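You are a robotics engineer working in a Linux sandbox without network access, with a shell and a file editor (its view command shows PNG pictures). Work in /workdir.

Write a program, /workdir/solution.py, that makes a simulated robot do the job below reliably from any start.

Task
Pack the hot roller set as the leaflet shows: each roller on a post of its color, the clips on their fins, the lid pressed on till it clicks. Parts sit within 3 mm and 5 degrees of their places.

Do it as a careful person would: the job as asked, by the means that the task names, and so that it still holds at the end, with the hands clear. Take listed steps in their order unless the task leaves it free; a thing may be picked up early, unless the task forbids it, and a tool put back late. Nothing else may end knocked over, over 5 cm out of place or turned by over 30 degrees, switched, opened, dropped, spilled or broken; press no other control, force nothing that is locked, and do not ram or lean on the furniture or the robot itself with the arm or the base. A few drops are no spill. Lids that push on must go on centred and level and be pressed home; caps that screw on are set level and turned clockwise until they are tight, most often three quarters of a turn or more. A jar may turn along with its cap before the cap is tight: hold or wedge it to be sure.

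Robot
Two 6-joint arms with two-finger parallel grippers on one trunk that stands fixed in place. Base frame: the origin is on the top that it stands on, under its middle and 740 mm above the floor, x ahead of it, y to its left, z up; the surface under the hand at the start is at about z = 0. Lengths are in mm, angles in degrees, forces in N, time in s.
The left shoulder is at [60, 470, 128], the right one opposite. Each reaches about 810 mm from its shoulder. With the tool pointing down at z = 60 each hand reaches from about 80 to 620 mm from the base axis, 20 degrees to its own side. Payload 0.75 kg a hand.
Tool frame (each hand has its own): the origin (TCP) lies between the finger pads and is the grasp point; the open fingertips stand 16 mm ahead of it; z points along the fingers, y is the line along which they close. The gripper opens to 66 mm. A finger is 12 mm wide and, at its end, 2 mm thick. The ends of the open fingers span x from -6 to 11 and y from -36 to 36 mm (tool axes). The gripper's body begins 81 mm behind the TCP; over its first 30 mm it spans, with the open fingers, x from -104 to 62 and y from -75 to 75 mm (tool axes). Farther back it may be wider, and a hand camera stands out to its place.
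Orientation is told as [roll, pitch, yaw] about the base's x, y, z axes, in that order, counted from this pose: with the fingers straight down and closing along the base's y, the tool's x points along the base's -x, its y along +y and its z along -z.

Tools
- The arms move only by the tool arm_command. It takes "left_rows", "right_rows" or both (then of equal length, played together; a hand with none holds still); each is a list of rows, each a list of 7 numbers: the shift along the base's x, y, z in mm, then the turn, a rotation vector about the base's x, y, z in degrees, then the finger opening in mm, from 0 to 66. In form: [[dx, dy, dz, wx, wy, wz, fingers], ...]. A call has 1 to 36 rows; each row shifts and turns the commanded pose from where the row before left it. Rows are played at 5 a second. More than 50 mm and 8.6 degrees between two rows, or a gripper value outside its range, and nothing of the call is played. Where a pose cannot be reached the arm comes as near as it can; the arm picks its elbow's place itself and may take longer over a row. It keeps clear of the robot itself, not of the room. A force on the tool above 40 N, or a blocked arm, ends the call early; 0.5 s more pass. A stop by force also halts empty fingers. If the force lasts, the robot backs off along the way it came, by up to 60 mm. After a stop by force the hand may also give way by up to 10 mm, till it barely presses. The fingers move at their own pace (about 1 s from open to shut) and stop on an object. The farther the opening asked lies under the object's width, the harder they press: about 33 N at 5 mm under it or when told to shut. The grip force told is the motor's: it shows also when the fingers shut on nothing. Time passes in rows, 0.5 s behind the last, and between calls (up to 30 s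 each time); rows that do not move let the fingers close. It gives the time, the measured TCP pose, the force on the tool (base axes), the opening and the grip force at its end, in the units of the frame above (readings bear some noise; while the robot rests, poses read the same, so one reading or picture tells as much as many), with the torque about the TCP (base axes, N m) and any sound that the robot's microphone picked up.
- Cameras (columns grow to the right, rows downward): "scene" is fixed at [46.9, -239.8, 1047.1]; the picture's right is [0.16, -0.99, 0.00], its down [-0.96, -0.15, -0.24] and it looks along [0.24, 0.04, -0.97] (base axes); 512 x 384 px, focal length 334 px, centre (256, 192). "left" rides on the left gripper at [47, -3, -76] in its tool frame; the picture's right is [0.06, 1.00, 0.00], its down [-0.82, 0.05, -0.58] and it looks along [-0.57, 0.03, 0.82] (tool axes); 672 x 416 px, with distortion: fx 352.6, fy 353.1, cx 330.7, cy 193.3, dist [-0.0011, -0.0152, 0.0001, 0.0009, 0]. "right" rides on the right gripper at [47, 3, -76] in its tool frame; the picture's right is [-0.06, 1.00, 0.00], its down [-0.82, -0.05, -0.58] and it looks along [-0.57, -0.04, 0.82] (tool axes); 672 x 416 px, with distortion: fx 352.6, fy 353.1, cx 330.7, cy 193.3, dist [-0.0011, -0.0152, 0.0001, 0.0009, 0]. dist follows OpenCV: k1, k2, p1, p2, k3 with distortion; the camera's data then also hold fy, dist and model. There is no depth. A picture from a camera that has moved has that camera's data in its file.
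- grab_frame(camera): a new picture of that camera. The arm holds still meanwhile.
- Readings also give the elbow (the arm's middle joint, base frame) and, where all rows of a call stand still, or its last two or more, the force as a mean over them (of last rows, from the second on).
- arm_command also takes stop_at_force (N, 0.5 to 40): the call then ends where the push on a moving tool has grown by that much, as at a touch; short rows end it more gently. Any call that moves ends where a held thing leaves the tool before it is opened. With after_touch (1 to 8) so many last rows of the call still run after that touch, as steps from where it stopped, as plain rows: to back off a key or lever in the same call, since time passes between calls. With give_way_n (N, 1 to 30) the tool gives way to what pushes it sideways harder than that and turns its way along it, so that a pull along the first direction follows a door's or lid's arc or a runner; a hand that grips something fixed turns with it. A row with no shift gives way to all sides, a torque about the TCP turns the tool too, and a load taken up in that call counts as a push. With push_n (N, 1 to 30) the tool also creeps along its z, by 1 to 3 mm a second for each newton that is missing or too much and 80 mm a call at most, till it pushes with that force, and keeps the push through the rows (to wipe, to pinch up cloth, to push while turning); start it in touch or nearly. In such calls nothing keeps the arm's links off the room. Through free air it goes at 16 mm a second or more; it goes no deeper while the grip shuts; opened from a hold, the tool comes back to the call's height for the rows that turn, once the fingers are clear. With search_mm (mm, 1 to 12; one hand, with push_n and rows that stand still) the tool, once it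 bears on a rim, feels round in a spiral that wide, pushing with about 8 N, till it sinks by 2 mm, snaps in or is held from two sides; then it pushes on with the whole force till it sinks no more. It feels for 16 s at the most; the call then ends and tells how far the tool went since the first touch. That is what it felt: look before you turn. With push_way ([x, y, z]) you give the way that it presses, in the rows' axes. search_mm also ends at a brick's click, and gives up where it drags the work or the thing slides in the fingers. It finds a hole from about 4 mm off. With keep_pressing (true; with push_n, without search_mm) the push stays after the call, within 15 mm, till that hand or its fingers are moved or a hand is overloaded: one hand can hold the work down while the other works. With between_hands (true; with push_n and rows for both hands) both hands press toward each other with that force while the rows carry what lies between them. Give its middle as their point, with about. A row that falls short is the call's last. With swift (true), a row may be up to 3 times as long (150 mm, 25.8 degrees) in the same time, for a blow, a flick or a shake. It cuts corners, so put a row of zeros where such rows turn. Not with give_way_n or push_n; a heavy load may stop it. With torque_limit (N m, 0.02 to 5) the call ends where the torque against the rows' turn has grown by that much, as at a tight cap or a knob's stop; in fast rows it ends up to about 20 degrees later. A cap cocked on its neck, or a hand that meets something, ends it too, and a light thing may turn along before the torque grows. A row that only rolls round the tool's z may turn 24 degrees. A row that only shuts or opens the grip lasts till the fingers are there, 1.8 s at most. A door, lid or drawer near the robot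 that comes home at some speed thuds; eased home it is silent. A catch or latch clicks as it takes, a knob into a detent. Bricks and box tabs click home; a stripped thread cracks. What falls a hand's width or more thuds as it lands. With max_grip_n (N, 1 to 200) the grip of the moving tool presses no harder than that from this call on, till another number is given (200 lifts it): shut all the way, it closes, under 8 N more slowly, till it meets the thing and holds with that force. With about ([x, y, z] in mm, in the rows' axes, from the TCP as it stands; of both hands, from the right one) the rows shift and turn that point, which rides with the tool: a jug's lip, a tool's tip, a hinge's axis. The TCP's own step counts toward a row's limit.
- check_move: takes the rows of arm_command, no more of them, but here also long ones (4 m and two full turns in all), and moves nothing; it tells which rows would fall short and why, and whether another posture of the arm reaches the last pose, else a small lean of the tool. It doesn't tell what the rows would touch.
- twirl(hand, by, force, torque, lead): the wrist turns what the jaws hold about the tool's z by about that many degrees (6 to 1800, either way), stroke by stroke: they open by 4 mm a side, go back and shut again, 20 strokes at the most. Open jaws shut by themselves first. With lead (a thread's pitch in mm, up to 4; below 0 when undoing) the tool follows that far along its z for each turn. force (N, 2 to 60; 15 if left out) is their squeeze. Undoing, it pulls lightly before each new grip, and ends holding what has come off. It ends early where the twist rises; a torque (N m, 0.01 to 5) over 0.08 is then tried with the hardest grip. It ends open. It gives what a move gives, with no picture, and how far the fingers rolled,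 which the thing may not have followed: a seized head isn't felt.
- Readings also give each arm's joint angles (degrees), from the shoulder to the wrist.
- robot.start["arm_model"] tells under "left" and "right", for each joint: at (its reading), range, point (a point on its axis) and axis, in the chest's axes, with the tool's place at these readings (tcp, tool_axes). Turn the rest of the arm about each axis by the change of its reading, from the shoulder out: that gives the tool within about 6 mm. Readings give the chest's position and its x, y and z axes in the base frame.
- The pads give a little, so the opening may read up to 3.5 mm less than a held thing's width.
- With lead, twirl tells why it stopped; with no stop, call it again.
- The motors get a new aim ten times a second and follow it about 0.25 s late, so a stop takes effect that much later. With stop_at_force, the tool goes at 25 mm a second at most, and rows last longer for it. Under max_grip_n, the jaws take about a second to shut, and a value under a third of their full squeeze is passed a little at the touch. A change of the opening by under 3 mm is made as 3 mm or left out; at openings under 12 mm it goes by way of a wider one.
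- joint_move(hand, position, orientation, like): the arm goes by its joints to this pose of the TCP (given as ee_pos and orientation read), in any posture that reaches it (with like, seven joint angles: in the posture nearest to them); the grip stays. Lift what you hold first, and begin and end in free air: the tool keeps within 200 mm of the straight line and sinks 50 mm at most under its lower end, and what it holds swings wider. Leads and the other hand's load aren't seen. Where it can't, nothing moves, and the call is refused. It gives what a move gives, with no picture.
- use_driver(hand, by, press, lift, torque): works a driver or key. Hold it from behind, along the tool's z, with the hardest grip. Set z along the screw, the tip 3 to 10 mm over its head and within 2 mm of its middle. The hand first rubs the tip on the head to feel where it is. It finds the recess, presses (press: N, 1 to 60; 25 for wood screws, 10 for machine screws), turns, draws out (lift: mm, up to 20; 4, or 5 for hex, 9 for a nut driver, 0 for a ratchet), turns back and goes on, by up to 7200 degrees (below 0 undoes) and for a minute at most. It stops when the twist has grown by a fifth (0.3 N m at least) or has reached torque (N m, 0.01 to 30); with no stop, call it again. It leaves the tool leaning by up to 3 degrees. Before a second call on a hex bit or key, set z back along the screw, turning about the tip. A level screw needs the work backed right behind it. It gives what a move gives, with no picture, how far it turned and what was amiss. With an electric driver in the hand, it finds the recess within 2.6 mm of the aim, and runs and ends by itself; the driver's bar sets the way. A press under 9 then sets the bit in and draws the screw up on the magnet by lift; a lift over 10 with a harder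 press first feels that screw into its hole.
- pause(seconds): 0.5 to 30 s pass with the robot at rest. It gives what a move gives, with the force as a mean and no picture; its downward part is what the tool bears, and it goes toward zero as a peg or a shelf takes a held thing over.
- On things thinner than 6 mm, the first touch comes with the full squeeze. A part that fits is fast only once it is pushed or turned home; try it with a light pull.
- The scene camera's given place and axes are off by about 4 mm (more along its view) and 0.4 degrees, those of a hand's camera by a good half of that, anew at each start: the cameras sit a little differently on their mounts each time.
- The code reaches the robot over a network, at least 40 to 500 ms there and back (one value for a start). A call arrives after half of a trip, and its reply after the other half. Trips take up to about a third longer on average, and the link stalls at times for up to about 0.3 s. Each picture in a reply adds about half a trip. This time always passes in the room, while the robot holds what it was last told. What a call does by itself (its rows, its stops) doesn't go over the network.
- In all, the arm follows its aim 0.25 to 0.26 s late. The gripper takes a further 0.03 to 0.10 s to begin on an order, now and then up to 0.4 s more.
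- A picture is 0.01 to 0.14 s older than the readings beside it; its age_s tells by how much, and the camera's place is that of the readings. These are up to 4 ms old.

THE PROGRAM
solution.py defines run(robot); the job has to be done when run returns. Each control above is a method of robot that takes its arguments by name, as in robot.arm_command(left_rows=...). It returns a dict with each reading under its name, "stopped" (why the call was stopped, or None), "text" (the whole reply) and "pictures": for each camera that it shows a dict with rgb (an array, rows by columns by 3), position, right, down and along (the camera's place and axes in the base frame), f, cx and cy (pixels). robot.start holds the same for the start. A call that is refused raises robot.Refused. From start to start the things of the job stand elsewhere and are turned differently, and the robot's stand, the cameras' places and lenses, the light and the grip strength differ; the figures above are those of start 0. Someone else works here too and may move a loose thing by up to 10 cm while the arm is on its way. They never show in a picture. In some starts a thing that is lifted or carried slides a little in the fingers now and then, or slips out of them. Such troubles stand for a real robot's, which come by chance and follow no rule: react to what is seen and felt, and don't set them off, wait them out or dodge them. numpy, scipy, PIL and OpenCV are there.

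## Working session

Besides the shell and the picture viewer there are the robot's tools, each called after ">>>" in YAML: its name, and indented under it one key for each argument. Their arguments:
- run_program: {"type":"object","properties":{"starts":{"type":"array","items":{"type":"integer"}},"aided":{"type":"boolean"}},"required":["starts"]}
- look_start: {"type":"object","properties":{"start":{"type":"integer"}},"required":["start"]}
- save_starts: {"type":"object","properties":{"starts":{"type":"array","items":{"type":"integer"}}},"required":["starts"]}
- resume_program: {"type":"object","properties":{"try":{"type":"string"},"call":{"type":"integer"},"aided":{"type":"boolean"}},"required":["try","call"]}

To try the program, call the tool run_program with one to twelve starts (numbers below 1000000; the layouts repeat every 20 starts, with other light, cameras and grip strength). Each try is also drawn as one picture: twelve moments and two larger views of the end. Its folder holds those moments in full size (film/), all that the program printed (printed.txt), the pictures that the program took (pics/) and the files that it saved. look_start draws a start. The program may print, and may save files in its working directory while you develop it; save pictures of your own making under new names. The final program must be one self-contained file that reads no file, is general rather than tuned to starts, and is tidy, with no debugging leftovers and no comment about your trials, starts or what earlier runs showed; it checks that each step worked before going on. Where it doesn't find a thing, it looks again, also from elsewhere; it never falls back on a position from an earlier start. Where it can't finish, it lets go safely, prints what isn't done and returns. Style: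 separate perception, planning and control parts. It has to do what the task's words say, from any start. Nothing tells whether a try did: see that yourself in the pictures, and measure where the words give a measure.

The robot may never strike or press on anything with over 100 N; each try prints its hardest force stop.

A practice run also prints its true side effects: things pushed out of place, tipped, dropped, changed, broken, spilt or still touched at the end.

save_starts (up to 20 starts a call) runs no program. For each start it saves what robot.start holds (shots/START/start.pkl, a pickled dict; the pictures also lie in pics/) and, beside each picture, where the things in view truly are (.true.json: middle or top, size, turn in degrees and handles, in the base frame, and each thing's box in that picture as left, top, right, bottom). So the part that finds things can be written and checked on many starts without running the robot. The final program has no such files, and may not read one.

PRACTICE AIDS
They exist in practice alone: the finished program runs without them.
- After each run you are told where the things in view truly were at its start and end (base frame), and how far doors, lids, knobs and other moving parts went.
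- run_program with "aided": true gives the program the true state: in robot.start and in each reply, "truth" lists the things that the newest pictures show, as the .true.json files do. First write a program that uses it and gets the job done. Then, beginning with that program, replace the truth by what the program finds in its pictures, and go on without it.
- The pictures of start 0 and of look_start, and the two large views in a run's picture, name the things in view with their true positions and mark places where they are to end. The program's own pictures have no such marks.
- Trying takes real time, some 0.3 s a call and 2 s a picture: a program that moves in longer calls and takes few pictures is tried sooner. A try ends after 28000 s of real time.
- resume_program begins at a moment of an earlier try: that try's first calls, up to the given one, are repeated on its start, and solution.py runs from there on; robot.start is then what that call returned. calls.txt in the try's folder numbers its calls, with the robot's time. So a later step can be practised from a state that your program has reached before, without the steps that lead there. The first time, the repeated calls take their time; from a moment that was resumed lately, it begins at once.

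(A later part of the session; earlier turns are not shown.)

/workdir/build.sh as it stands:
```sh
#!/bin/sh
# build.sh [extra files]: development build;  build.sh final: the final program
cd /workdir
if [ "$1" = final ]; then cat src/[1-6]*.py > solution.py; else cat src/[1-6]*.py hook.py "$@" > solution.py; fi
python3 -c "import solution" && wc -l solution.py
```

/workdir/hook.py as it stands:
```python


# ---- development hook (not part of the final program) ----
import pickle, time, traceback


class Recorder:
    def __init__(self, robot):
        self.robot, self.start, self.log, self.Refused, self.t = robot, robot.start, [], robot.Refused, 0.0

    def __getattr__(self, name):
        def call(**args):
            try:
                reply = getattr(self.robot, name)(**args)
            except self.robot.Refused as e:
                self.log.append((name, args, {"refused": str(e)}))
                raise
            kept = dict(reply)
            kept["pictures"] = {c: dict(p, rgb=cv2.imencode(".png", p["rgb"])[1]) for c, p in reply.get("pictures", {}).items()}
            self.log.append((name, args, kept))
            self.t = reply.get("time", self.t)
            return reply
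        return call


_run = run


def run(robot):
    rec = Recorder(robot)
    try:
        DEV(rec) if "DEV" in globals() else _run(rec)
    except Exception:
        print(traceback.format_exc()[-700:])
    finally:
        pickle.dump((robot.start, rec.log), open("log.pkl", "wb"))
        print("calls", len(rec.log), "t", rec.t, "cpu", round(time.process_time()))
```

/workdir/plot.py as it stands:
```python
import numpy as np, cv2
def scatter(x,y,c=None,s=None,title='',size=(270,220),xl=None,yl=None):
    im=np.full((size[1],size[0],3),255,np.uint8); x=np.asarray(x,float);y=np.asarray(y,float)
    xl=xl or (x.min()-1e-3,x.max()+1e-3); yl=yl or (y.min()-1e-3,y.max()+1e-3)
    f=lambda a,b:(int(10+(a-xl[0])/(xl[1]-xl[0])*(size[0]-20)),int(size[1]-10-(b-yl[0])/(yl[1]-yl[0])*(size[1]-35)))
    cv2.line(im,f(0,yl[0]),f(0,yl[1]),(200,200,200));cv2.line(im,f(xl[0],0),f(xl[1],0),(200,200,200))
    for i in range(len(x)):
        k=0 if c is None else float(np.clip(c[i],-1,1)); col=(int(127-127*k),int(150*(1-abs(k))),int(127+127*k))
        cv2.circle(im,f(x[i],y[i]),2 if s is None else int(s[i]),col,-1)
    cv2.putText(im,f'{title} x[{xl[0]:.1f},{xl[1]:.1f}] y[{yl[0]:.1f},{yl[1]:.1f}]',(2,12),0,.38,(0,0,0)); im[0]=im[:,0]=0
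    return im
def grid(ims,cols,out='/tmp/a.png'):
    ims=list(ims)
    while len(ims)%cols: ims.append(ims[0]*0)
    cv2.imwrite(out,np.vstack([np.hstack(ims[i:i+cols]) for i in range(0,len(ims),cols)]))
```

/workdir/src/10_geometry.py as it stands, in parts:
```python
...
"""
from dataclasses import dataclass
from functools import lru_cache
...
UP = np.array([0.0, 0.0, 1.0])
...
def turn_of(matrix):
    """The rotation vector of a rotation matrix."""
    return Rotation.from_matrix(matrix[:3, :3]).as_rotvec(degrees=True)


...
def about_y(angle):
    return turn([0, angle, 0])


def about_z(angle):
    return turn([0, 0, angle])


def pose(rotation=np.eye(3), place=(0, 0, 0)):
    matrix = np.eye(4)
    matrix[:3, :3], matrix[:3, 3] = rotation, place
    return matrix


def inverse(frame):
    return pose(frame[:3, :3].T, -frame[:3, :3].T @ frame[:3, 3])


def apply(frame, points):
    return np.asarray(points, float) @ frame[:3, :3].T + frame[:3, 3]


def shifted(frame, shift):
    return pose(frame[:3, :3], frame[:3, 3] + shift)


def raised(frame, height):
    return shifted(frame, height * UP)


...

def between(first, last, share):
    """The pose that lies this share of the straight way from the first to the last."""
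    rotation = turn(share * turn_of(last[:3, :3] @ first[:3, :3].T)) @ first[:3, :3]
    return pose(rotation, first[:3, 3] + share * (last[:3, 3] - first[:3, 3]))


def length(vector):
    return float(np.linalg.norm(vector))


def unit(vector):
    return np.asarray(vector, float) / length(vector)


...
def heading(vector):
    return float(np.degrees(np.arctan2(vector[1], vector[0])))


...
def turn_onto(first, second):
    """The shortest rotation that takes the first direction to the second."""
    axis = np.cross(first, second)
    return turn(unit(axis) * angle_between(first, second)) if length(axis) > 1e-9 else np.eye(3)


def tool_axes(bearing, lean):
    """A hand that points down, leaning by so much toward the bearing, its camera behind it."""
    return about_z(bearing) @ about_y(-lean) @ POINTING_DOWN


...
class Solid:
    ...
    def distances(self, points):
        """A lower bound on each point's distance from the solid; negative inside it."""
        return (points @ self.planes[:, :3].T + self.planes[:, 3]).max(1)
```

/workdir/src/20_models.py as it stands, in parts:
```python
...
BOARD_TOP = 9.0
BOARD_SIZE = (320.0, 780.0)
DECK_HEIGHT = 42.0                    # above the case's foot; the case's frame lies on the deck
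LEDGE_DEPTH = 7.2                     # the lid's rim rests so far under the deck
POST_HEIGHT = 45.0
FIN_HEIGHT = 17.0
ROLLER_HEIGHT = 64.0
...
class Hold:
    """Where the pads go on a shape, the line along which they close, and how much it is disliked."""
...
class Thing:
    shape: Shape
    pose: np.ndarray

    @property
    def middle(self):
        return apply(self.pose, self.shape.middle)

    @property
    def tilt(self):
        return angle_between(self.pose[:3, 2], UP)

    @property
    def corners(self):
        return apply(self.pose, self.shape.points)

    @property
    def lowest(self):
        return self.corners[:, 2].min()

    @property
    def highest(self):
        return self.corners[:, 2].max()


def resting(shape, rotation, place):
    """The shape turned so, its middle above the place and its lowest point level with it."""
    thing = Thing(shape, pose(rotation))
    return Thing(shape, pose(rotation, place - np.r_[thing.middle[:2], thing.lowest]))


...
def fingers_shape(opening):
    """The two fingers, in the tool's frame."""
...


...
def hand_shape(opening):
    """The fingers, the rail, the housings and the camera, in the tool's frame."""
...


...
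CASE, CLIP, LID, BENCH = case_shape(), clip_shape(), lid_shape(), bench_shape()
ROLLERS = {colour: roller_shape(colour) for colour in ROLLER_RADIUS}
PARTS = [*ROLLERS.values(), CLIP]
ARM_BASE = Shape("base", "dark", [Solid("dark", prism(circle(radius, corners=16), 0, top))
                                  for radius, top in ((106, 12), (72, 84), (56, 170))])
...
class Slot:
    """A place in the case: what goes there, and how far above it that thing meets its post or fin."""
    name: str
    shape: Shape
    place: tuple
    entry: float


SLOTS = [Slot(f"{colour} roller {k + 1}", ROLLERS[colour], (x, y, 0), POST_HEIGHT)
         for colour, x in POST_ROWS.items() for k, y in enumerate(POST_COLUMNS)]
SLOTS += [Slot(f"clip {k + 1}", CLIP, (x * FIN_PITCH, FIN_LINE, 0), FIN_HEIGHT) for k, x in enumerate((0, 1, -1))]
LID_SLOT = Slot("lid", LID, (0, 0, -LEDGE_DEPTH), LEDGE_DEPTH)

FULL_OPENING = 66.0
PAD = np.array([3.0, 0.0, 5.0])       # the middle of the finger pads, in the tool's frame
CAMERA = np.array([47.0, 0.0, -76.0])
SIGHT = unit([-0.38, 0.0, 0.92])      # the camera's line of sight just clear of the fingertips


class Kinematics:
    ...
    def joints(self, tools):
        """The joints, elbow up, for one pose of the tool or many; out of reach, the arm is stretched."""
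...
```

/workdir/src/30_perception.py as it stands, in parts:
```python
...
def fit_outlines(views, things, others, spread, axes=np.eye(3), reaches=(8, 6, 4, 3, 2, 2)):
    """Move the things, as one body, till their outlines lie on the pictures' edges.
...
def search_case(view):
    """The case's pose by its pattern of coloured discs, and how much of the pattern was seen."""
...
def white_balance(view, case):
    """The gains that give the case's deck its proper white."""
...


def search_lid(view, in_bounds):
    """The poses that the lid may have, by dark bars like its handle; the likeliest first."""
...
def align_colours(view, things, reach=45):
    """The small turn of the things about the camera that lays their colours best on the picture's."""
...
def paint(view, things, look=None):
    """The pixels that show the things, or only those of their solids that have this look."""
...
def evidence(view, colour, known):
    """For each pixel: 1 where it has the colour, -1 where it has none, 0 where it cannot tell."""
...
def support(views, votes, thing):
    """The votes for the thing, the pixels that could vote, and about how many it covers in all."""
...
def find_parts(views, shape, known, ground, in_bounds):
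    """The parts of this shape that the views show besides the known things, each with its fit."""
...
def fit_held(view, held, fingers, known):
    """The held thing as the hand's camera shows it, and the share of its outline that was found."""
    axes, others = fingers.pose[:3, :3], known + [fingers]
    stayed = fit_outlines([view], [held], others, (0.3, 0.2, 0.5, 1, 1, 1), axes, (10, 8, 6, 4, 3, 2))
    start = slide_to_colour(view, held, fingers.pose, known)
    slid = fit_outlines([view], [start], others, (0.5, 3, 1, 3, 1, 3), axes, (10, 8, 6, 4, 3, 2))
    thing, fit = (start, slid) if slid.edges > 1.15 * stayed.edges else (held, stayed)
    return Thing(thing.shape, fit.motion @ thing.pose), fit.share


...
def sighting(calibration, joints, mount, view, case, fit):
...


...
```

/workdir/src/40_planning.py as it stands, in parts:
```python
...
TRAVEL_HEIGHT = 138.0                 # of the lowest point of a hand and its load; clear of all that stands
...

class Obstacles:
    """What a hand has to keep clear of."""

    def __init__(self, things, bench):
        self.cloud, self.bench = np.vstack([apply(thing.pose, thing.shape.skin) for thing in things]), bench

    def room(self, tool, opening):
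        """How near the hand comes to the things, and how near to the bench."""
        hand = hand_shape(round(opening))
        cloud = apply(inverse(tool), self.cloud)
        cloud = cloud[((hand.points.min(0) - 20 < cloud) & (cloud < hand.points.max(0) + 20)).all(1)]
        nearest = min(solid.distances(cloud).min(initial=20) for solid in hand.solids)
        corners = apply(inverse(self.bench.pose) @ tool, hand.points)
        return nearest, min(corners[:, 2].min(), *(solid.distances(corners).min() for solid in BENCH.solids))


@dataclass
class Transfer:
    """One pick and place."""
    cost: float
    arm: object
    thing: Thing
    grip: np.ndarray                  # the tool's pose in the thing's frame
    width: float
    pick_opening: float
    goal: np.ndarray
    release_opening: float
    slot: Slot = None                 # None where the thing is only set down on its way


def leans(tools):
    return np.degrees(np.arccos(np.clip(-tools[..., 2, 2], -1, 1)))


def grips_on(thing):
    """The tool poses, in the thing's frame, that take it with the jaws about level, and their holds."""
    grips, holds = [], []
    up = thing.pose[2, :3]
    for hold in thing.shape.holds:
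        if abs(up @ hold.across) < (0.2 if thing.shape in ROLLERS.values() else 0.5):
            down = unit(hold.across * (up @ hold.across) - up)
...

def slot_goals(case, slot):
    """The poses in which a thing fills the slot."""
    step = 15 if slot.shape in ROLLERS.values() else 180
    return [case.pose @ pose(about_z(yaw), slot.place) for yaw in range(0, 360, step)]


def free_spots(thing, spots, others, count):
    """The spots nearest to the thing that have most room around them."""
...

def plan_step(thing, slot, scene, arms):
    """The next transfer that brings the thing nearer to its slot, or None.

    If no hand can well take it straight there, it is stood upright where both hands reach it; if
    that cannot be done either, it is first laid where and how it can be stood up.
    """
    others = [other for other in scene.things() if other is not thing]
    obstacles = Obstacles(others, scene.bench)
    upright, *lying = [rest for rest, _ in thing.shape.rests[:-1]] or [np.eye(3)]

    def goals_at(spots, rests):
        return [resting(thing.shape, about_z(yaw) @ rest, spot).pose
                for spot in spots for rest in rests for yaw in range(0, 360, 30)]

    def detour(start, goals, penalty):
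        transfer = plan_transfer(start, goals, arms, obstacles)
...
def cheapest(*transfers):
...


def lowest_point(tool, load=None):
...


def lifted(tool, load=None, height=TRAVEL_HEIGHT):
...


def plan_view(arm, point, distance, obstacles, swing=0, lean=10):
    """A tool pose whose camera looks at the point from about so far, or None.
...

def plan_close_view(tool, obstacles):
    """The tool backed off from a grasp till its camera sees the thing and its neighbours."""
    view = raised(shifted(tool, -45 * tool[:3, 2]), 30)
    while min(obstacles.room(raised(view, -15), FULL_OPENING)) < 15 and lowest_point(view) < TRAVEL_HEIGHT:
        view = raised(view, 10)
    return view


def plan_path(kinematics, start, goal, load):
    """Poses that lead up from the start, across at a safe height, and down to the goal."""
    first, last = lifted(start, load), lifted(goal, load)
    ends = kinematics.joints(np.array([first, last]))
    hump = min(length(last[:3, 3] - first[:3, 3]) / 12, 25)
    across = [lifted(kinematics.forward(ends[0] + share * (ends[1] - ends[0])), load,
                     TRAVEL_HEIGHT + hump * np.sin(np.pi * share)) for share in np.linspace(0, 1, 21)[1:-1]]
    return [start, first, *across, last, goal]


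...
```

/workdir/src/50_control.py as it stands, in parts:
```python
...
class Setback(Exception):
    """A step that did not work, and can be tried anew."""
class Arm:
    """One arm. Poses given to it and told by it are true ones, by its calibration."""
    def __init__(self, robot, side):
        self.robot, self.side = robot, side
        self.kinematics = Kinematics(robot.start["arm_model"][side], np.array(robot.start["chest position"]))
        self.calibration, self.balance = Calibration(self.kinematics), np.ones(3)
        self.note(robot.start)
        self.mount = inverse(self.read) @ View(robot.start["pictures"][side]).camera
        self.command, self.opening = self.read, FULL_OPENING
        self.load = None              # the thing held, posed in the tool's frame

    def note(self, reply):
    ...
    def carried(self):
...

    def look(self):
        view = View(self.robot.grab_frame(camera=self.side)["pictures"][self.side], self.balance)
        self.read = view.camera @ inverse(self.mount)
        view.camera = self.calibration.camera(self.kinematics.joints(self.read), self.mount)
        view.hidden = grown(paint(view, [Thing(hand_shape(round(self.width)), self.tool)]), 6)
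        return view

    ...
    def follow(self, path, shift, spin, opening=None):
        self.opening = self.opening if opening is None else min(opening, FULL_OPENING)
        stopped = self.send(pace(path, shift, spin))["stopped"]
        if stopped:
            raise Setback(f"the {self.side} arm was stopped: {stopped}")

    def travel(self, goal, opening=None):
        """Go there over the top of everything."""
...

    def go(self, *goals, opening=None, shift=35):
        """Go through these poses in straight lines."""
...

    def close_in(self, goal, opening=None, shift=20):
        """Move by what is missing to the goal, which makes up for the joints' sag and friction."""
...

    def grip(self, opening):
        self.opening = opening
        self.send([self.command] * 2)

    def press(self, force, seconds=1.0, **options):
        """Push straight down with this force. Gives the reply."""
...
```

View /tmp/a.png

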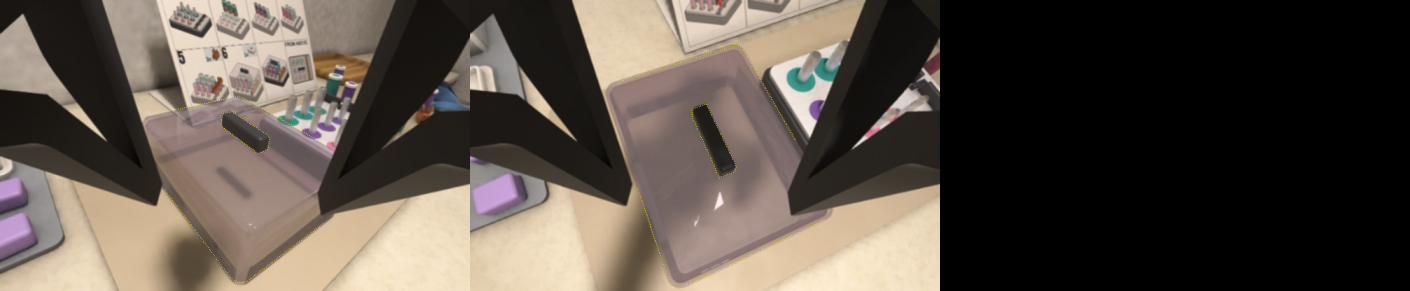

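```bash
cd /workdir && python3 - <<'E'
p='src/30_perception.py'; s=open(p).read()
s=s.replace('''    @property
    def place(self):
        return self.camera[:3, 3]
''','''    def unmasked(self):
        view = copy(self)
        view.hidden = np.zeros_like(self.hidden)
        return view

    @property
    def place(self):
        return self.camera[:3, 3]
''')
s=s.replace('''    axes, others = fingers.pose[:3, :3], known + [fingers]
''','''    view, axes, others = view.unmasked(), fingers.pose[:3, :3], known + [fingers]
''')
open(p,'w').write(s)
p='src/10_geometry.py'; s=open(p).read()
s=s.replace('from dataclasses import','from copy import copy\nfrom dataclasses import')
s=s.replace('''def between(''','''def levelled(frame, height):
    """The frame set upright at this height."""
    return pose(about_z(heading(frame[:3, 0])), [*frame[:2, 3], height])


def between(''')
open(p,'w').write(s)

p='src/40_planning.py'; s=open(p).read()
a=s.index('class Obstacles'); b=s.index('def slot_goals')
s=s[:a]+'''class Obstacles:
    """What a hand has to keep clear of."""

    def __init__(self, things, bench):
        self.cloud, self.bench = np.vstack([apply(thing.pose, thing.shape.skin) for thing in things]), bench
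        self.rooms = {}

    def room(self, tool, opening):
        """How near the hand comes to the things, and how near to the bench."""
        key = (round(opening), *(tool[:3].round(2).ravel() + 0.0))
        if key not in self.rooms:
            hand = hand_shape(round(opening))
            cloud = apply(inverse(tool), self.cloud)
            cloud = cloud[((hand.points.min(0) - 20 < cloud) & (cloud < hand.points.max(0) + 20)).all(1)]
            corners = apply(inverse(self.bench.pose) @ tool, hand.points)
            self.rooms[key] = (min(solid.distances(cloud).min(initial=20) for solid in hand.solids),
                               min(corners[:, 2].min(), *(solid.distances(corners).min() for solid in BENCH.solids)))
        return self.rooms[key]

    def tightness(self, tool, width):
        """The cost of having the hand there, shut on a thing so wide."""
        beside, under = self.room(tool, width)
        return (max(14 - beside, 0) / 5) ** 2 + (max(6 - under, 0) / 3) ** 2 if beside > 3.5 and under > 1.5 else np.inf

    def opening(self, tool, width):
        """How far the fingers may open there."""
        return width + 2 * float(np.clip(self.room(tool, width)[0] / 2, 2.5, 10))


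@dataclass
class Transfer:
    """One pick and place."""
    cost: float
    arm: object
    thing: Thing
    grip: np.ndarray                  # the tool's pose in the thing's frame
    width: float
    goal: np.ndarray
    slot: Slot = None                 # None where the thing is only set down on its way


def leans(tools):
    return np.degrees(np.arccos(np.clip(-tools[..., 2, 2], -1, 1)))


def effort(arm, tools, lowest):
    """The cost of these tool poses, and of lifting from them a thing whose lowest point is so high."""
    above = tools.copy()
    above[..., 2, 3] += TRAVEL_HEIGHT - lowest
    return np.maximum(arm.kinematics.strain(tools), arm.kinematics.strain(above)) + (leans(tools) / 30) ** 2


def grips_on(thing):
    """The tool poses, in the thing's frame, that take it with the jaws about level, and their holds."""
    grips, holds = [], []
    up = thing.pose[2, :3]
    for hold in thing.shape.holds:
        if abs(up @ hold.across) < (0.2 if thing.shape in ROLLERS.values() else 0.5):
            down = unit(hold.across * (up @ hold.across) - up)
            for lean in range(-45, 61, 5):
                axes = np.column_stack([np.cross(hold.across, down), hold.across, down]) @ about_y(-lean)
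                for short in (0, 4, 7):
                    grips.append(pose(axes, hold.point - axes @ (PAD + short * UP)))
                    holds.append(Hold(hold.point, hold.across, hold.width, hold.cost + short / 3))
    return np.array(grips), holds


def plan_transfer(thing, goals, arms, obstacles, most_lean=90.0):
    """The easiest way for one hand to take the thing to one of the goals, or None."""
    grips, holds = grips_on(thing)
    if not holds or not goals:
        return None
    picks, places = thing.pose @ grips, np.array(goals)[:, None] @ grips
    costs = np.array([0.5 * effort(arm, picks, thing.lowest) + [hold.cost for hold in holds]
                      + effort(arm, places, Thing(thing.shape, goals[0]).lowest) for arm in arms])
    costs[:, leans(places) > most_lean] = np.inf
    best, enough = None, len(obstacles.rooms) + 120
    for index in np.argsort(costs, axis=None):
        a, g, k = np.unravel_index(index, costs.shape)
        cost, limit, width = costs[a, g, k], best.cost if best else np.inf, holds[k].width
        if cost >= limit or (best and len(obstacles.rooms) > enough):
            break
        cost += obstacles.tightness(picks[k], width)
        if cost < limit:
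            cost += obstacles.tightness(places[g, k], width)
        if cost < limit:
            best = Transfer(cost, arms[a], thing, grips[k], width, goals[g])
    return best


def plan_placing(arm, goals, obstacles):
    """Which of the goals the held thing is easiest put at, as it sits in the hand; None if none will do."""
    def cost(goal):
        tool = goal @ inverse(arm.load.pose)
        strain = effort(arm, tool, Thing(arm.load.shape, goal).lowest)
        if strain == np.inf:
            return strain
        return strain + obstacles.tightness(tool, arm.load_width) + length(turn_of(tool @ inverse(arm.tool))) / 30
    best = min(goals, key=cost, default=None)
    return best if goals and cost(best) < np.inf else None


'''+s[b:]
s=s.replace('''def plan_step(''','''def resting_goals(shape, spots, rests):
    return [resting(shape, about_z(yaw) @ rest, spot).pose for spot in spots for rest in rests for yaw in range(0, 360, 30)]


def plan_step(''')
s=s.replace('''    def goals_at(spots, rests):
        return [resting(thing.shape, about_z(yaw) @ rest, spot).pose
                for spot in spots for rest in rests for yaw in range(0, 360, 30)]

''','')
s=s.replace('goals_at(','resting_goals(thing.shape, ')
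a=s.index('def plan_close_view'); b=s.index('def plan_path')
s=s[:a]+'''def plan_close_view(axes, point, obstacles):
    """The nearest pose with these axes from which the hand's camera sees the point, well clear of everything."""
    for distance in range(170, 320, 10):
        tool = pose(axes, point - axes @ (CAMERA + distance * CLOSE_SIGHT))
        if min(obstacles.room(raised(tool, -15), FULL_OPENING)) > 12:
            break
    return tool


def plan_hover(goal, load):
    """The tool's pose on the way to putting its load at the goal, from where the camera sees that place."""
    hover = raised(lifted(goal @ inverse(load.pose), load), 10)
    sight, camera = hover[:3, :3] @ CLOSE_SIGHT, apply(hover, CAMERA)
    aim = camera + sight * (goal[2, 3] - camera[2]) / min(sight[2], -0.6)
    return shifted(hover, (goal[:3, 3] - aim) * [1, 1, 0])


'''+s[b:]
open(p,'w').write(s)
p='src/20_models.py'; s=open(p).read()
s=s.replace('''SIGHT = unit([-0.38, 0.0, 0.92])      # the camera's line of sight just clear of the fingertips
''','''SIGHT = unit([-0.38, 0.0, 0.92])      # the camera's line of sight just clear of the fingertips
CLOSE_SIGHT = unit([-0.3, 0.0, 0.95])  # and the one nearest to the tool's axis that is still well in the picture
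''')
s=s.replace('''    """A place in the case: what goes there, and how far above it that thing meets its post or fin."""
    name: str
    shape: Shape
    place: tuple
    entry: float
''','''    """A place in the case, and what goes there."""
    name: str
    shape: Shape
    place: tuple
    entry: float                      # how far above its place that thing meets its post, fin or rim
    force: float                      # the push that seats it
''')
s=s.replace('(x, y, 0), POST_HEIGHT)','(x, y, 0), POST_HEIGHT, 6)').replace('FIN_LINE, 0), FIN_HEIGHT) for','FIN_LINE, 0), FIN_HEIGHT, 14) for').replace('-LEDGE_DEPTH), LEDGE_DEPTH)','-LEDGE_DEPTH), LEDGE_DEPTH, 28)')
open(p,'w').write(s)

p='src/50_control.py'; s=open(p).read()
s=s.replace('''        self.load = None              # the thing held, posed in the tool's frame
''','''        self.load, self.load_width = None, 0.0        # the thing held, posed in the tool's frame
''')
s=s.replace('''    def look(self):''','''    @property
    def fingers(self):
        return Thing(fingers_shape(round(self.width)), self.tool)

    @property
    def holding(self):
        return self.load is not None and self.width > 6

    def look(self):''')
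s=s.replace('''paint(view, [Thing(hand_shape(round(self.width)), self.tool)])''','''paint(view, [self.fingers] + ([self.carried] if self.load else []))''')
s=s.replace('''        if stopped:
            raise Setback(f"the {self.side} arm was stopped: {stopped}")
''','''        if self.load and not self.holding:
            raise Setback(f"the {self.load.shape.name} slipped out of the hand")
        if stopped:
            raise Setback(f"the {self.side} arm was stopped: {stopped}")
''')
s=s.replace('''    def grip(self, opening):''','''    def sink(self, goal, heights, opening=None):
        """Close in on poses at these heights above the goal. It never rises, which would undo the joints' slack."""
        for height in heights:
            self.close_in(raised(goal, min(height, self.tool[2, 3] - goal[2, 3])), opening)

    def grip(self, opening):''')
open(p,'w').write(s)
E
cat > src/45_scene.py <<'E'
E
rm src/45_scene.py
cat > src/35_scene.py <<'E'


class Scene:
    """What is known of the things on the bench."""

    def __init__(self, shoulders, case):
        self.case, self.lid = Thing(CASE, case), None
        self.bench = Thing(BENCH, pose(place=[*case[:2, 3], 0]))
        self.bases = [Thing(ARM_BASE, pose(place=[*shoulder[:2], 0])) for shoulder in shoulders]
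        self.loose, self.filled = [], []

    def seated(self, slot):
        return Thing(slot.shape, self.case.pose @ pose(place=slot.place))

    def packed(self, but=None):
        """The case and what is in it."""
        return [self.case] + [self.seated(slot) for slot in self.filled if slot is not but]

    def things(self, but=None):
        return [thing for thing in self.packed() + self.loose + self.bases + [self.lid] if thing and thing is not but]

    def ground(self, place):
        """The height of what lies under this place."""
        if CASE.solids[1].distances(apply(inverse(self.case.pose), [place]) * [1, 1, 0] - UP)[0] < 0:
            return self.case.pose[2, 3]
        return BOARD_TOP * (abs(place - self.bench.pose[:3, 3])[:2] < np.array(BOARD_SIZE) / 2).all()

    def in_bounds(self, place):
        x, y, _ = place - self.bench.pose[:3, 3]
        return -350 < x < (185 if abs(y) < 280 else 240) and abs(y) < 560

    def spots(self, xs, ys):
        places = [self.bench.pose[:3, 3] + [x, y, 0] for x in xs for y in ys]
        return [place + self.ground(place) * UP for place in places]

    def shared_spots(self):
        """Places in front of the case that both hands reach."""
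        return self.spots((-130, -195), np.arange(-100, 101, 25) - self.bench.pose[1, 3])

    def spare_spots(self):
        return self.spots((-110, -50, 10, 70), range(-330, -150, 40))

    def update(self, views):
        """Note the loose parts that the views show, and forget those that are gone."""
        for shape in PARTS:
            old = [thing for thing in self.loose if thing.shape is shape]
            rest = [thing for thing in self.loose if thing.shape is not shape]
            found = find_parts(views, shape, self.packed() + rest, self.ground, self.in_bounds)
            new = [thing for thing, _ in sorted(found, key=lambda each: -each[1])]
            votes = [evidence(view, shape.colour, self.packed() + rest + new) for view in views]
            for thing in old:
                score, voters, whole = support(views, votes, thing)
                replaced = any(length(thing.middle - other.middle) < 25 for other in new)
                if not replaced and not (voters > 0.4 * whole and score < -0.4 * voters):
                    new.append(thing)
            self.loose = rest + new

    def refine(self, thing, views):
        """Fit a loose thing's pose to its outlines. Gives the share of them that was found."""
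        tilt = 8 if thing.shape is CLIP else 0.3
        fit = fit_outlines(views, [thing], self.things(but=thing), (tilt, tilt, 10, 5, 5, 1.5))
        thing.pose = fit.motion @ thing.pose
        return fit.share

    def locate_case(self, view, others=()):
        """The case's pose as this view has it, or None. The scene follows a case that has been moved."""
        def guesses():
            yield self.case.pose
            yield levelled(align_colours(view, self.packed()) @ self.case.pose, self.case.pose[2, 3])
            yield search_case(view)[0]

        for guess in guesses():
            if guess is not None:
                moved = [Thing(thing.shape, guess @ inverse(self.case.pose) @ thing.pose) for thing in self.packed()]
                fit = fit_outlines([view], moved, list(others), (0.1, 0.1, 1.5, 4, 4, 0.7), reaches=(12, 8, 6, 4, 3, 2, 2))
                if fit.share > 0.55 and fit.edges > 100:
                    self.case.pose = levelled(fit.motion @ guess, self.case.pose[2, 3])
                    return fit.motion @ guess
        return None

    def locate_lid(self, view):
        """Note where the lid stands, if the view shows it."""
        guesses = ([self.lid.pose] if self.lid else []) + search_lid(view, self.in_bounds)
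        for guess in guesses:
            fit = fit_outlines([view], [Thing(LID, guess)], self.packed(), (0.3, 0.3, 6, 10, 10, 0.5),
                               reaches=(14, 10, 8, 6, 4, 3, 2))
            if fit.share > 0.62 and fit.edges > 130:
                self.lid = Thing(LID, fit.motion @ guess)
                return True
        return False

    def seat_fault(self, slot, views, case):
        """What is amiss with the thing in this slot, by these views and the case's pose in them; None if nothing."""
        moved = case @ inverse(self.case.pose)
        others = [Thing(thing.shape, moved @ thing.pose) for thing in self.packed(but=slot)]
        seat = Thing(slot.shape, moved @ self.seated(slot).pose)
        starts = [Thing(slot.shape, raised(seat.pose, height)) for height in (0, 4, 9)]
        fits = [(fit_outlines(views, [start], others, (0.5, 0.5, 1, 0.5, 0.5, 2), reaches=(5, 4, 3, 2, 2)), start)
                for start in starts]
        fit, start = max(fits, key=lambda each: each[0].edges)
        found = Thing(slot.shape, fit.motion @ start.pose)
        if fit.share < 0.45:
            return "is not in its place"
        if length(found.middle - seat.middle) > 2.8 or found.tilt > 4.5:
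            return "does not sit right"
        return None
E
cat > src/60_job.py <<'E'


# ==================================================================================================
# The job
# ==================================================================================================

class Job:
    def __init__(self, robot):
        self.left, self.right = self.arms = Arm(robot, "left"), Arm(robot, "right")
        self.shoulders = [arm.kinematics.shoulder for arm in self.arms]
        self.scene, self.active = None, None

    # ---- Looking ---------------------------------------------------------------------------------

    def other(self, arm):
        return self.left if arm is self.right else self.right

    def obstacles(self, but=None):
        return Obstacles(self.scene.things(but), self.scene.bench)

    def park(self, arm):
        arm.travel(pose(tool_axes(0, 0), [*arm.kinematics.shoulder[:2] + [240, 0], 260]))

    def use(self, arm):
        """Give the bench to this arm."""
        if arm is not self.active:
            self.park(self.other(arm))
            self.active = arm

    def look_at(self, arm, point, distance, swing=0, lean=10):
        tool = plan_view(arm, point, distance, self.obstacles(), swing, lean)
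        if tool is None:
            raise Setback(f"the {arm.side} hand cannot look there")
        self.use(arm)
        arm.travel(tool, FULL_OPENING)
        return arm.look()

    def find_case(self):
        for arm, y in ((self.left, 60), (self.right, -60), (self.left, 220), (self.right, -220)):
            self.scene = Scene(self.shoulders, pose(place=[360, y, BOARD_TOP + DECK_HEIGHT]))
            case, share = search_case(self.look_at(arm, self.scene.case.middle, 380))
            if share > 0.25:
                self.scene = Scene(self.shoulders, case)
                return
        raise Setback("the case is nowhere to be seen")

    def calibrate(self):
        """Look at the case from several postures of each arm, to learn how their readings are off."""
        sightings = []
        for arm, way in ((self.left, -1), (self.right, 1)):
            for swing, lean, distance in ((-40, 15, 290), (0, 0, 230), (35, 25, 260), (0, 35, 230), (25, 5, 220)):
                view = self.look_at(arm, self.scene.case.middle + 20 * UP, distance, way * swing, lean)
                case = Thing(CASE, align_colours(view, [self.scene.case], 70) @ self.scene.case.pose)
                fit = fit_outlines([view], [case], [], (4, 4, 4, 20, 20, 20), reaches=(10, 8, 6, 4, 3, 2, 2))
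                if fit.share > 0.6 and fit.edges > 250:
                    case.pose = fit.motion @ case.pose
                    arm.balance = arm.balance * white_balance(view, case)
                    sightings.append(sighting(arm.calibration, arm.kinematics.joints(arm.read), arm.mount,
                                              view, case.pose, fit))
        case, misfits = calibrate(sightings, self.scene.case.pose)
        self.scene = Scene(self.shoulders, case)

    def find_lid(self):
        middle = self.scene.bench.pose[:3, 3]
        places = [middle + [x, y, 50] for x, y in ((0, 260), (-100, 260), (0, 380), (0, 160))]
        for place in ([self.scene.lid.middle] if self.scene.lid else []) + places:
            view = self.look_at(self.left, place, 340, 0, 0)
            if self.scene.locate_lid(view):
                return view
        self.scene.lid = None
        raise Setback("the lid is nowhere to be seen")

    def survey(self, wide=False):
        """Look for loose parts to the right of the case and in front of it, or all over the bench."""
        middle = self.scene.bench.pose[:3, 3]
        looks = [(self.right, x, y) for x, y in ((-150, -60), (20, -200), (20, -340), (-150, -250))]
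        if wide:
            looks += [(self.right, x, y) for x, y in ((-60, -470), (100, -450), (120, -150), (0, 0), (-260, -100))]
            looks += [(self.left, x, y) for x, y in ((-230, 80), (-150, 250), (0, 0), (100, 130), (0, 400))]
        for arm, x, y in looks:
            self.scene.update([self.look_at(arm, middle + [x, y, 30], 380, 0, 0)])

    # ---- Taking ----------------------------------------------------------------------------------

    def choose(self, slot):
        """The easiest next step toward filling the slot."""
        for wide in (False, True, None):
            plans = [plan_step(thing, slot, self.scene, self.arms)
                     for thing in self.scene.loose if thing.shape is slot.shape]
            if any(plans):
                return cheapest(*plans)
            if wide is not None:
                self.survey(wide)
        raise Setback(f"no {slot.shape.name} is within reach")

    def inspect(self, plan, slot):
        """Look at the thing from afar and from close by, and plan again by what is seen."""
        arm, scene = plan.arm, self.scene
        views = [self.look_at(arm, plan.thing.middle, 240, lean=5)]
        for close in (False, True):
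            if close:
                arm.travel(plan_close_view((plan.thing.pose @ plan.grip)[:3, :3], plan.thing.middle, self.obstacles()))
                views.append(arm.look())
            scene.update(views)
            near = [thing for thing in scene.loose if thing.shape is slot.shape
                    and length(thing.middle - plan.thing.middle) < (20 if close else 60)]
            if not near:
                raise Setback(f"the {slot.shape.name} is no longer where it was")
            thing = min(near, key=lambda thing: length(thing.middle - plan.thing.middle))
            scene.refine(thing, views)
            plan = plan_step(thing, slot, scene, [arm])
            if not plan:
                raise Setback(f"the {slot.shape.name} cannot be taken as it lies")
        return plan

    def pick(self, plan):
        arm, thing = plan.arm, plan.thing
        tool = thing.pose @ plan.grip
        around = [other.highest for other in self.scene.things() if length(other.middle - thing.middle) < 90]
        clear = max(around) + 12 - lowest_point(tool)
        if length((arm.tool - tool)[:2, 3]) > 130:
            arm.travel(lifted(tool))
        arm.go(raised(tool, clear + 30), raised(tool, clear + 15), opening=self.obstacles(thing).opening(tool, plan.width))
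        arm.sink(tool, (clear, 10, 0))
        arm.grip(0)
        if abs(arm.width - plan.width + 2) > 5:
            raise Setback(f"the fingers missed the {thing.shape.name}")
        arm.load, arm.load_width = Thing(thing.shape, centred(inverse(arm.tool) @ thing.pose, plan.grip)), plan.width
        self.scene.loose = [other for other in self.scene.loose if other is not thing]

    def measure_load(self, arm):
        """See how the thing sits in the hand. Gives the view."""
        view = arm.look()
        held, share = fit_held(view, arm.carried, arm.fingers, self.scene.packed())
        arm.load.pose = inverse(arm.tool) @ held.pose
        if share < 0.3:
            raise Setback(f"the {held.shape.name} does not show well in the hand")
        return view

    # ---- Putting ---------------------------------------------------------------------------------

    def release(self, arm):
        """Open the fingers as far as there is room, and draw them up."""
        arm.grip(self.obstacles().opening(arm.tool, max(arm.load_width, arm.width)))
        arm.load = None
        arm.close_in(raised(arm.tool, np.clip(TRAVEL_HEIGHT + 15 - lowest_point(arm.tool), 0, 70)))

    def insert(self, arm, slot, goal):
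        """Put the held part on its post or fin."""
        arm.travel(plan_hover(goal, arm.load))
        case = self.scene.locate_case(self.measure_load(arm))
        if case is None:
            raise Setback("the case does not show where it was")
        goal = plan_placing(arm, slot_goals(Thing(CASE, case), slot), self.obstacles())
        if goal is None:
            raise Setback(f"the {slot.shape.name} cannot be put in as it sits in the hand")

        def seat():
            return goal @ inverse(arm.load.pose)

        def height():
            return arm.tool[2, 3] - seat()[2, 3]

        top = TRAVEL_HEIGHT - goal[2, 3]
        arm.go(raised(seat(), top + 15), raised(seat(), top))
        arm.sink(seat(), (ROLLER_HEIGHT + 8, slot.entry + 18))
        self.measure_load(arm)
        arm.sink(seat(), (slot.entry + 11, slot.entry + 5))
        arm.press(slot.force, 1.2 + slot.entry / 15)
        if height() > 4:
            arm.press(slot.force + 6, search_mm=5)
        self.measure_load(arm)
        if height() > 4:
            raise Setback(f"the {slot.shape.name} does not go home")
        self.release(arm)
        self.scene.filled.append(slot)
        self.check([slot], arm)

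    def check(self, slots, arm):
        """Look whether these parts sit in their places."""
        middle = np.mean([self.scene.seated(slot).middle for slot in slots], axis=0)
        view = self.look_at(arm, middle, 220)
        case = self.scene.locate_case(view)
        for slot in slots:
            fault = "cannot be seen" if case is None else self.scene.seat_fault(slot, [view], case)
            if fault:
                print(slot.name, fault)

    def set_down(self, arm, goal):
        """Set the held part down on the bench."""
        arm.travel(lifted(goal @ inverse(arm.load.pose), arm.load))
        self.measure_load(arm)
        arm.sink(goal @ inverse(arm.load.pose), (70, 30))
        self.measure_load(arm)
        arm.sink(goal @ inverse(arm.load.pose), (10, -2))
        self.scene.loose.append(Thing(arm.load.shape, goal))
        self.release(arm)

    def free_hand(self):
        """After a setback: set down what the hand still holds, or look where it has fallen."""
        arm, scene = self.active, self.scene
        if arm.holding:
            shape = arm.load.shape
            arm.close_in(lifted(arm.tool, arm.load))
            spots = free_spots(arm.carried, scene.shared_spots() + scene.spare_spots(), scene.things(), 12)
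            for rest, _ in shape.rests:
                goal = plan_placing(arm, resting_goals(shape, spots, [rest]), self.obstacles())
                if goal is not None:
                    return self.set_down(arm, goal)
            raise Setback(f"there is no room to set the {shape.name} down")
        if arm.opening < FULL_OPENING:
            fallen = arm.load and arm.carried
            self.release(arm)
            if fallen:
                scene.update([self.look_at(arm, [*fallen.middle[:2], 30], 380, 0, 0)])

    def fill(self, slot):
        for _ in range(8):
            try:
                self.free_hand()
                plan = self.inspect(self.choose(slot), slot)
                self.pick(plan)
                if plan.slot:
                    return self.insert(plan.arm, slot, plan.goal)
                self.set_down(plan.arm, plan.goal)
                plan.arm.opening = FULL_OPENING
            except Setback as setback:
                print(f"{slot.name}: {setback}")

    # ---- The lid ---------------------------------------------------------------------------------

    def take_lid(self):
        scene, views = self.scene, [self.find_lid()]
        for close in (False, True):
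            if close:
                handle = apply(scene.lid.pose, LID.holds[0].point)
                plan.arm.travel(plan_close_view((scene.lid.pose @ plan.grip)[:3, :3], handle, self.obstacles()))
                views.append(plan.arm.look())
                if scene.refine(scene.lid, views) < 0.55:
                    raise Setback("the lid is no longer where it was")
            plan = plan_step(scene.lid, LID_SLOT, scene, [self.left])
            if not plan:
                raise Setback("the lid is out of reach")
        self.pick(plan)
        return plan

    def close_lid(self):
        scene, arm, watcher = self.scene, self.left, self.right
        plan = self.take_lid()
        arm.close_in(lifted(arm.tool, arm.load))
        closed = Thing(LID, plan.goal)
        post = plan_view(watcher, closed.middle, 350, Obstacles(scene.things() + [closed, Thing(LID, raised(plan.goal, 100))], scene.bench), 0, 25)
        watcher.travel(post, FULL_OPENING)
        case = scene.locate_case(watcher.look())
        goal = min(slot_goals(Thing(CASE, case), LID_SLOT), key=lambda each: length(turn_of(each @ inverse(plan.goal))))

        def watch():
            arm.look()
            hand = Thing(hand_shape(round(arm.width)), arm.tool)
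            fit = fit_outlines([watcher.look()], [arm.carried], scene.packed() + [hand], (2, 2, 2, 3, 3, 3), reaches=(10, 8, 6, 4, 3, 2, 2))
            arm.load.pose = inverse(arm.tool) @ fit.motion @ arm.carried.pose
            off = inverse(goal) @ arm.carried.pose
            print("lid", fit.edges, round(fit.share, 2), off[:3, 3].round(1), turn_of(off).round(1))

        def seat():
            return goal @ inverse(arm.load.pose)

        arm.travel(raised(lifted(seat(), arm.load), 10))
        for heights in ((85,), (60, 30), (18, 13), (11,)):
            arm.sink(seat(), heights)
            watch()
        for force in (5, 12, 20, 30):
            reply = arm.press(force, 2)
            print(force, reply.get("heard"), reply["stopped"])
            watch()
        self.release(arm)
        watcher.look()
        self.park(watcher)
        self.look_at(arm, closed.middle, 320)
        self.park(arm)

    def do(self):
        self.find_case()
        self.calibrate()
        self.survey()
        self.find_lid()
        for slot in SLOTS:
            self.fill(slot)
        self.close_lid()


def centred(held, grip):
    """The pose that a thing takes in the tool's frame once the jaws have squared and centred it."""
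    point = apply(grip, PAD)
    squared = pose(turn_onto(held[:3, :3] @ grip[:3, 1], [0, 1, 0]) @ held[:3, :3])
    return shifted(squared, apply(held, point) * [1, 0, 1] - apply(squared, point))


def run(robot):
    Job(robot).do()
E
cat /tmp/t8.py | head -30
```

```text
import time
exec(open('/workdir/dev.py').read())
class R: pass
for n in(0,5,8,18):
    r=R(); r.start=pickle.load(open(f'/workdir/shots/{n}/start.pkl','rb'))
    j=Job(r); y0={0:-30,5:20,8:120,18:-30}[n]
    j.scene=sc=Scene(j.arms,pose(place=[358,y0,51]))
    T=truth_things(n); sc.loose=[t for t in T if t.shape is not LID]; sc.lid=([t for t in T if t.shape is LID]+[None])[0]
    for t in sc.loose:
        if t.t['tilt']>45: t.pose=resting(t.shape,about_z(180)@t.shape.rests[1][0],np.r_[t.middle[:2],0]).pose
    print(n,len(sc.loose))
    for slot in SLOTS:
        if not any(t.shape is slot.shape for t in sc.loose): continue
        for k in range(4):
            t0=time.time(); p=j.choose(slot); tl=p.thing.pose@p.grip; tg=p.goal@p.grip
            print(f'  {slot.name:16}{p.arm.side:6}{p.thing.middle.round()} cost {p.cost:.1f} lean {leans(tl):.0f}->{leans(tg):.0f} bear {heading(-tl[:3,0]):.0f}->{heading(-tg[:3,0]):.0f} w {p.width} {p.pick_opening:.0f} {p.release_opening:.0f} z {apply(p.grip,PAD)[2]:.0f}',('' if p.slot else p.goal[:3,3].round()),f'{time.time()-t0:.1f}s')
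            if p.slot: sc.loose.remove(p.thing); sc.filled.append(slot); break
            p.thing.pose=p.goal
```

```bash
cd /workdir && python3 - <<'E'
p='src/60_job.py'; s=open(p).read()
s=s.replace('''        arm.grip(0)
        if abs(arm.width - plan.width + 2) > 5:
            raise Setback(f"the fingers missed the {thing.shape.name}")
        arm.load, arm.load_width = Thing(thing.shape, centred(inverse(arm.tool) @ thing.pose, plan.grip)), plan.width
''','''        arm.grip(0)
        arm.load_width = plan.width
        if abs(arm.width - plan.width + 2) > 5:
            raise Setback(f"the fingers missed the {thing.shape.name}")
        arm.load = Thing(thing.shape, centred(inverse(arm.tool) @ thing.pose, plan.grip))
''')
s=s.replace('''        self.scene.loose.append(Thing(arm.load.shape, goal))
        self.release(arm)
''','''        thing = Thing(arm.load.shape, goal)
        self.release(arm)
        self.scene.loose.append(thing)
''')
s=s.replace("        if arm.opening < FULL_OPENING:\n","        if not arm.opening:\n").replace("                plan.arm.opening = FULL_OPENING\n","")
open(p,'w').write(s)
E
cat > /tmp/dev2.py <<'E'

def DEV(robot):
    global SLOTS
    SLOTS = [SLOTS[0], SLOTS[6], SLOTS[9]]
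    _run(robot)
E
./build.sh /tmp/dev2.py
```

```text
1652 solution.py
```

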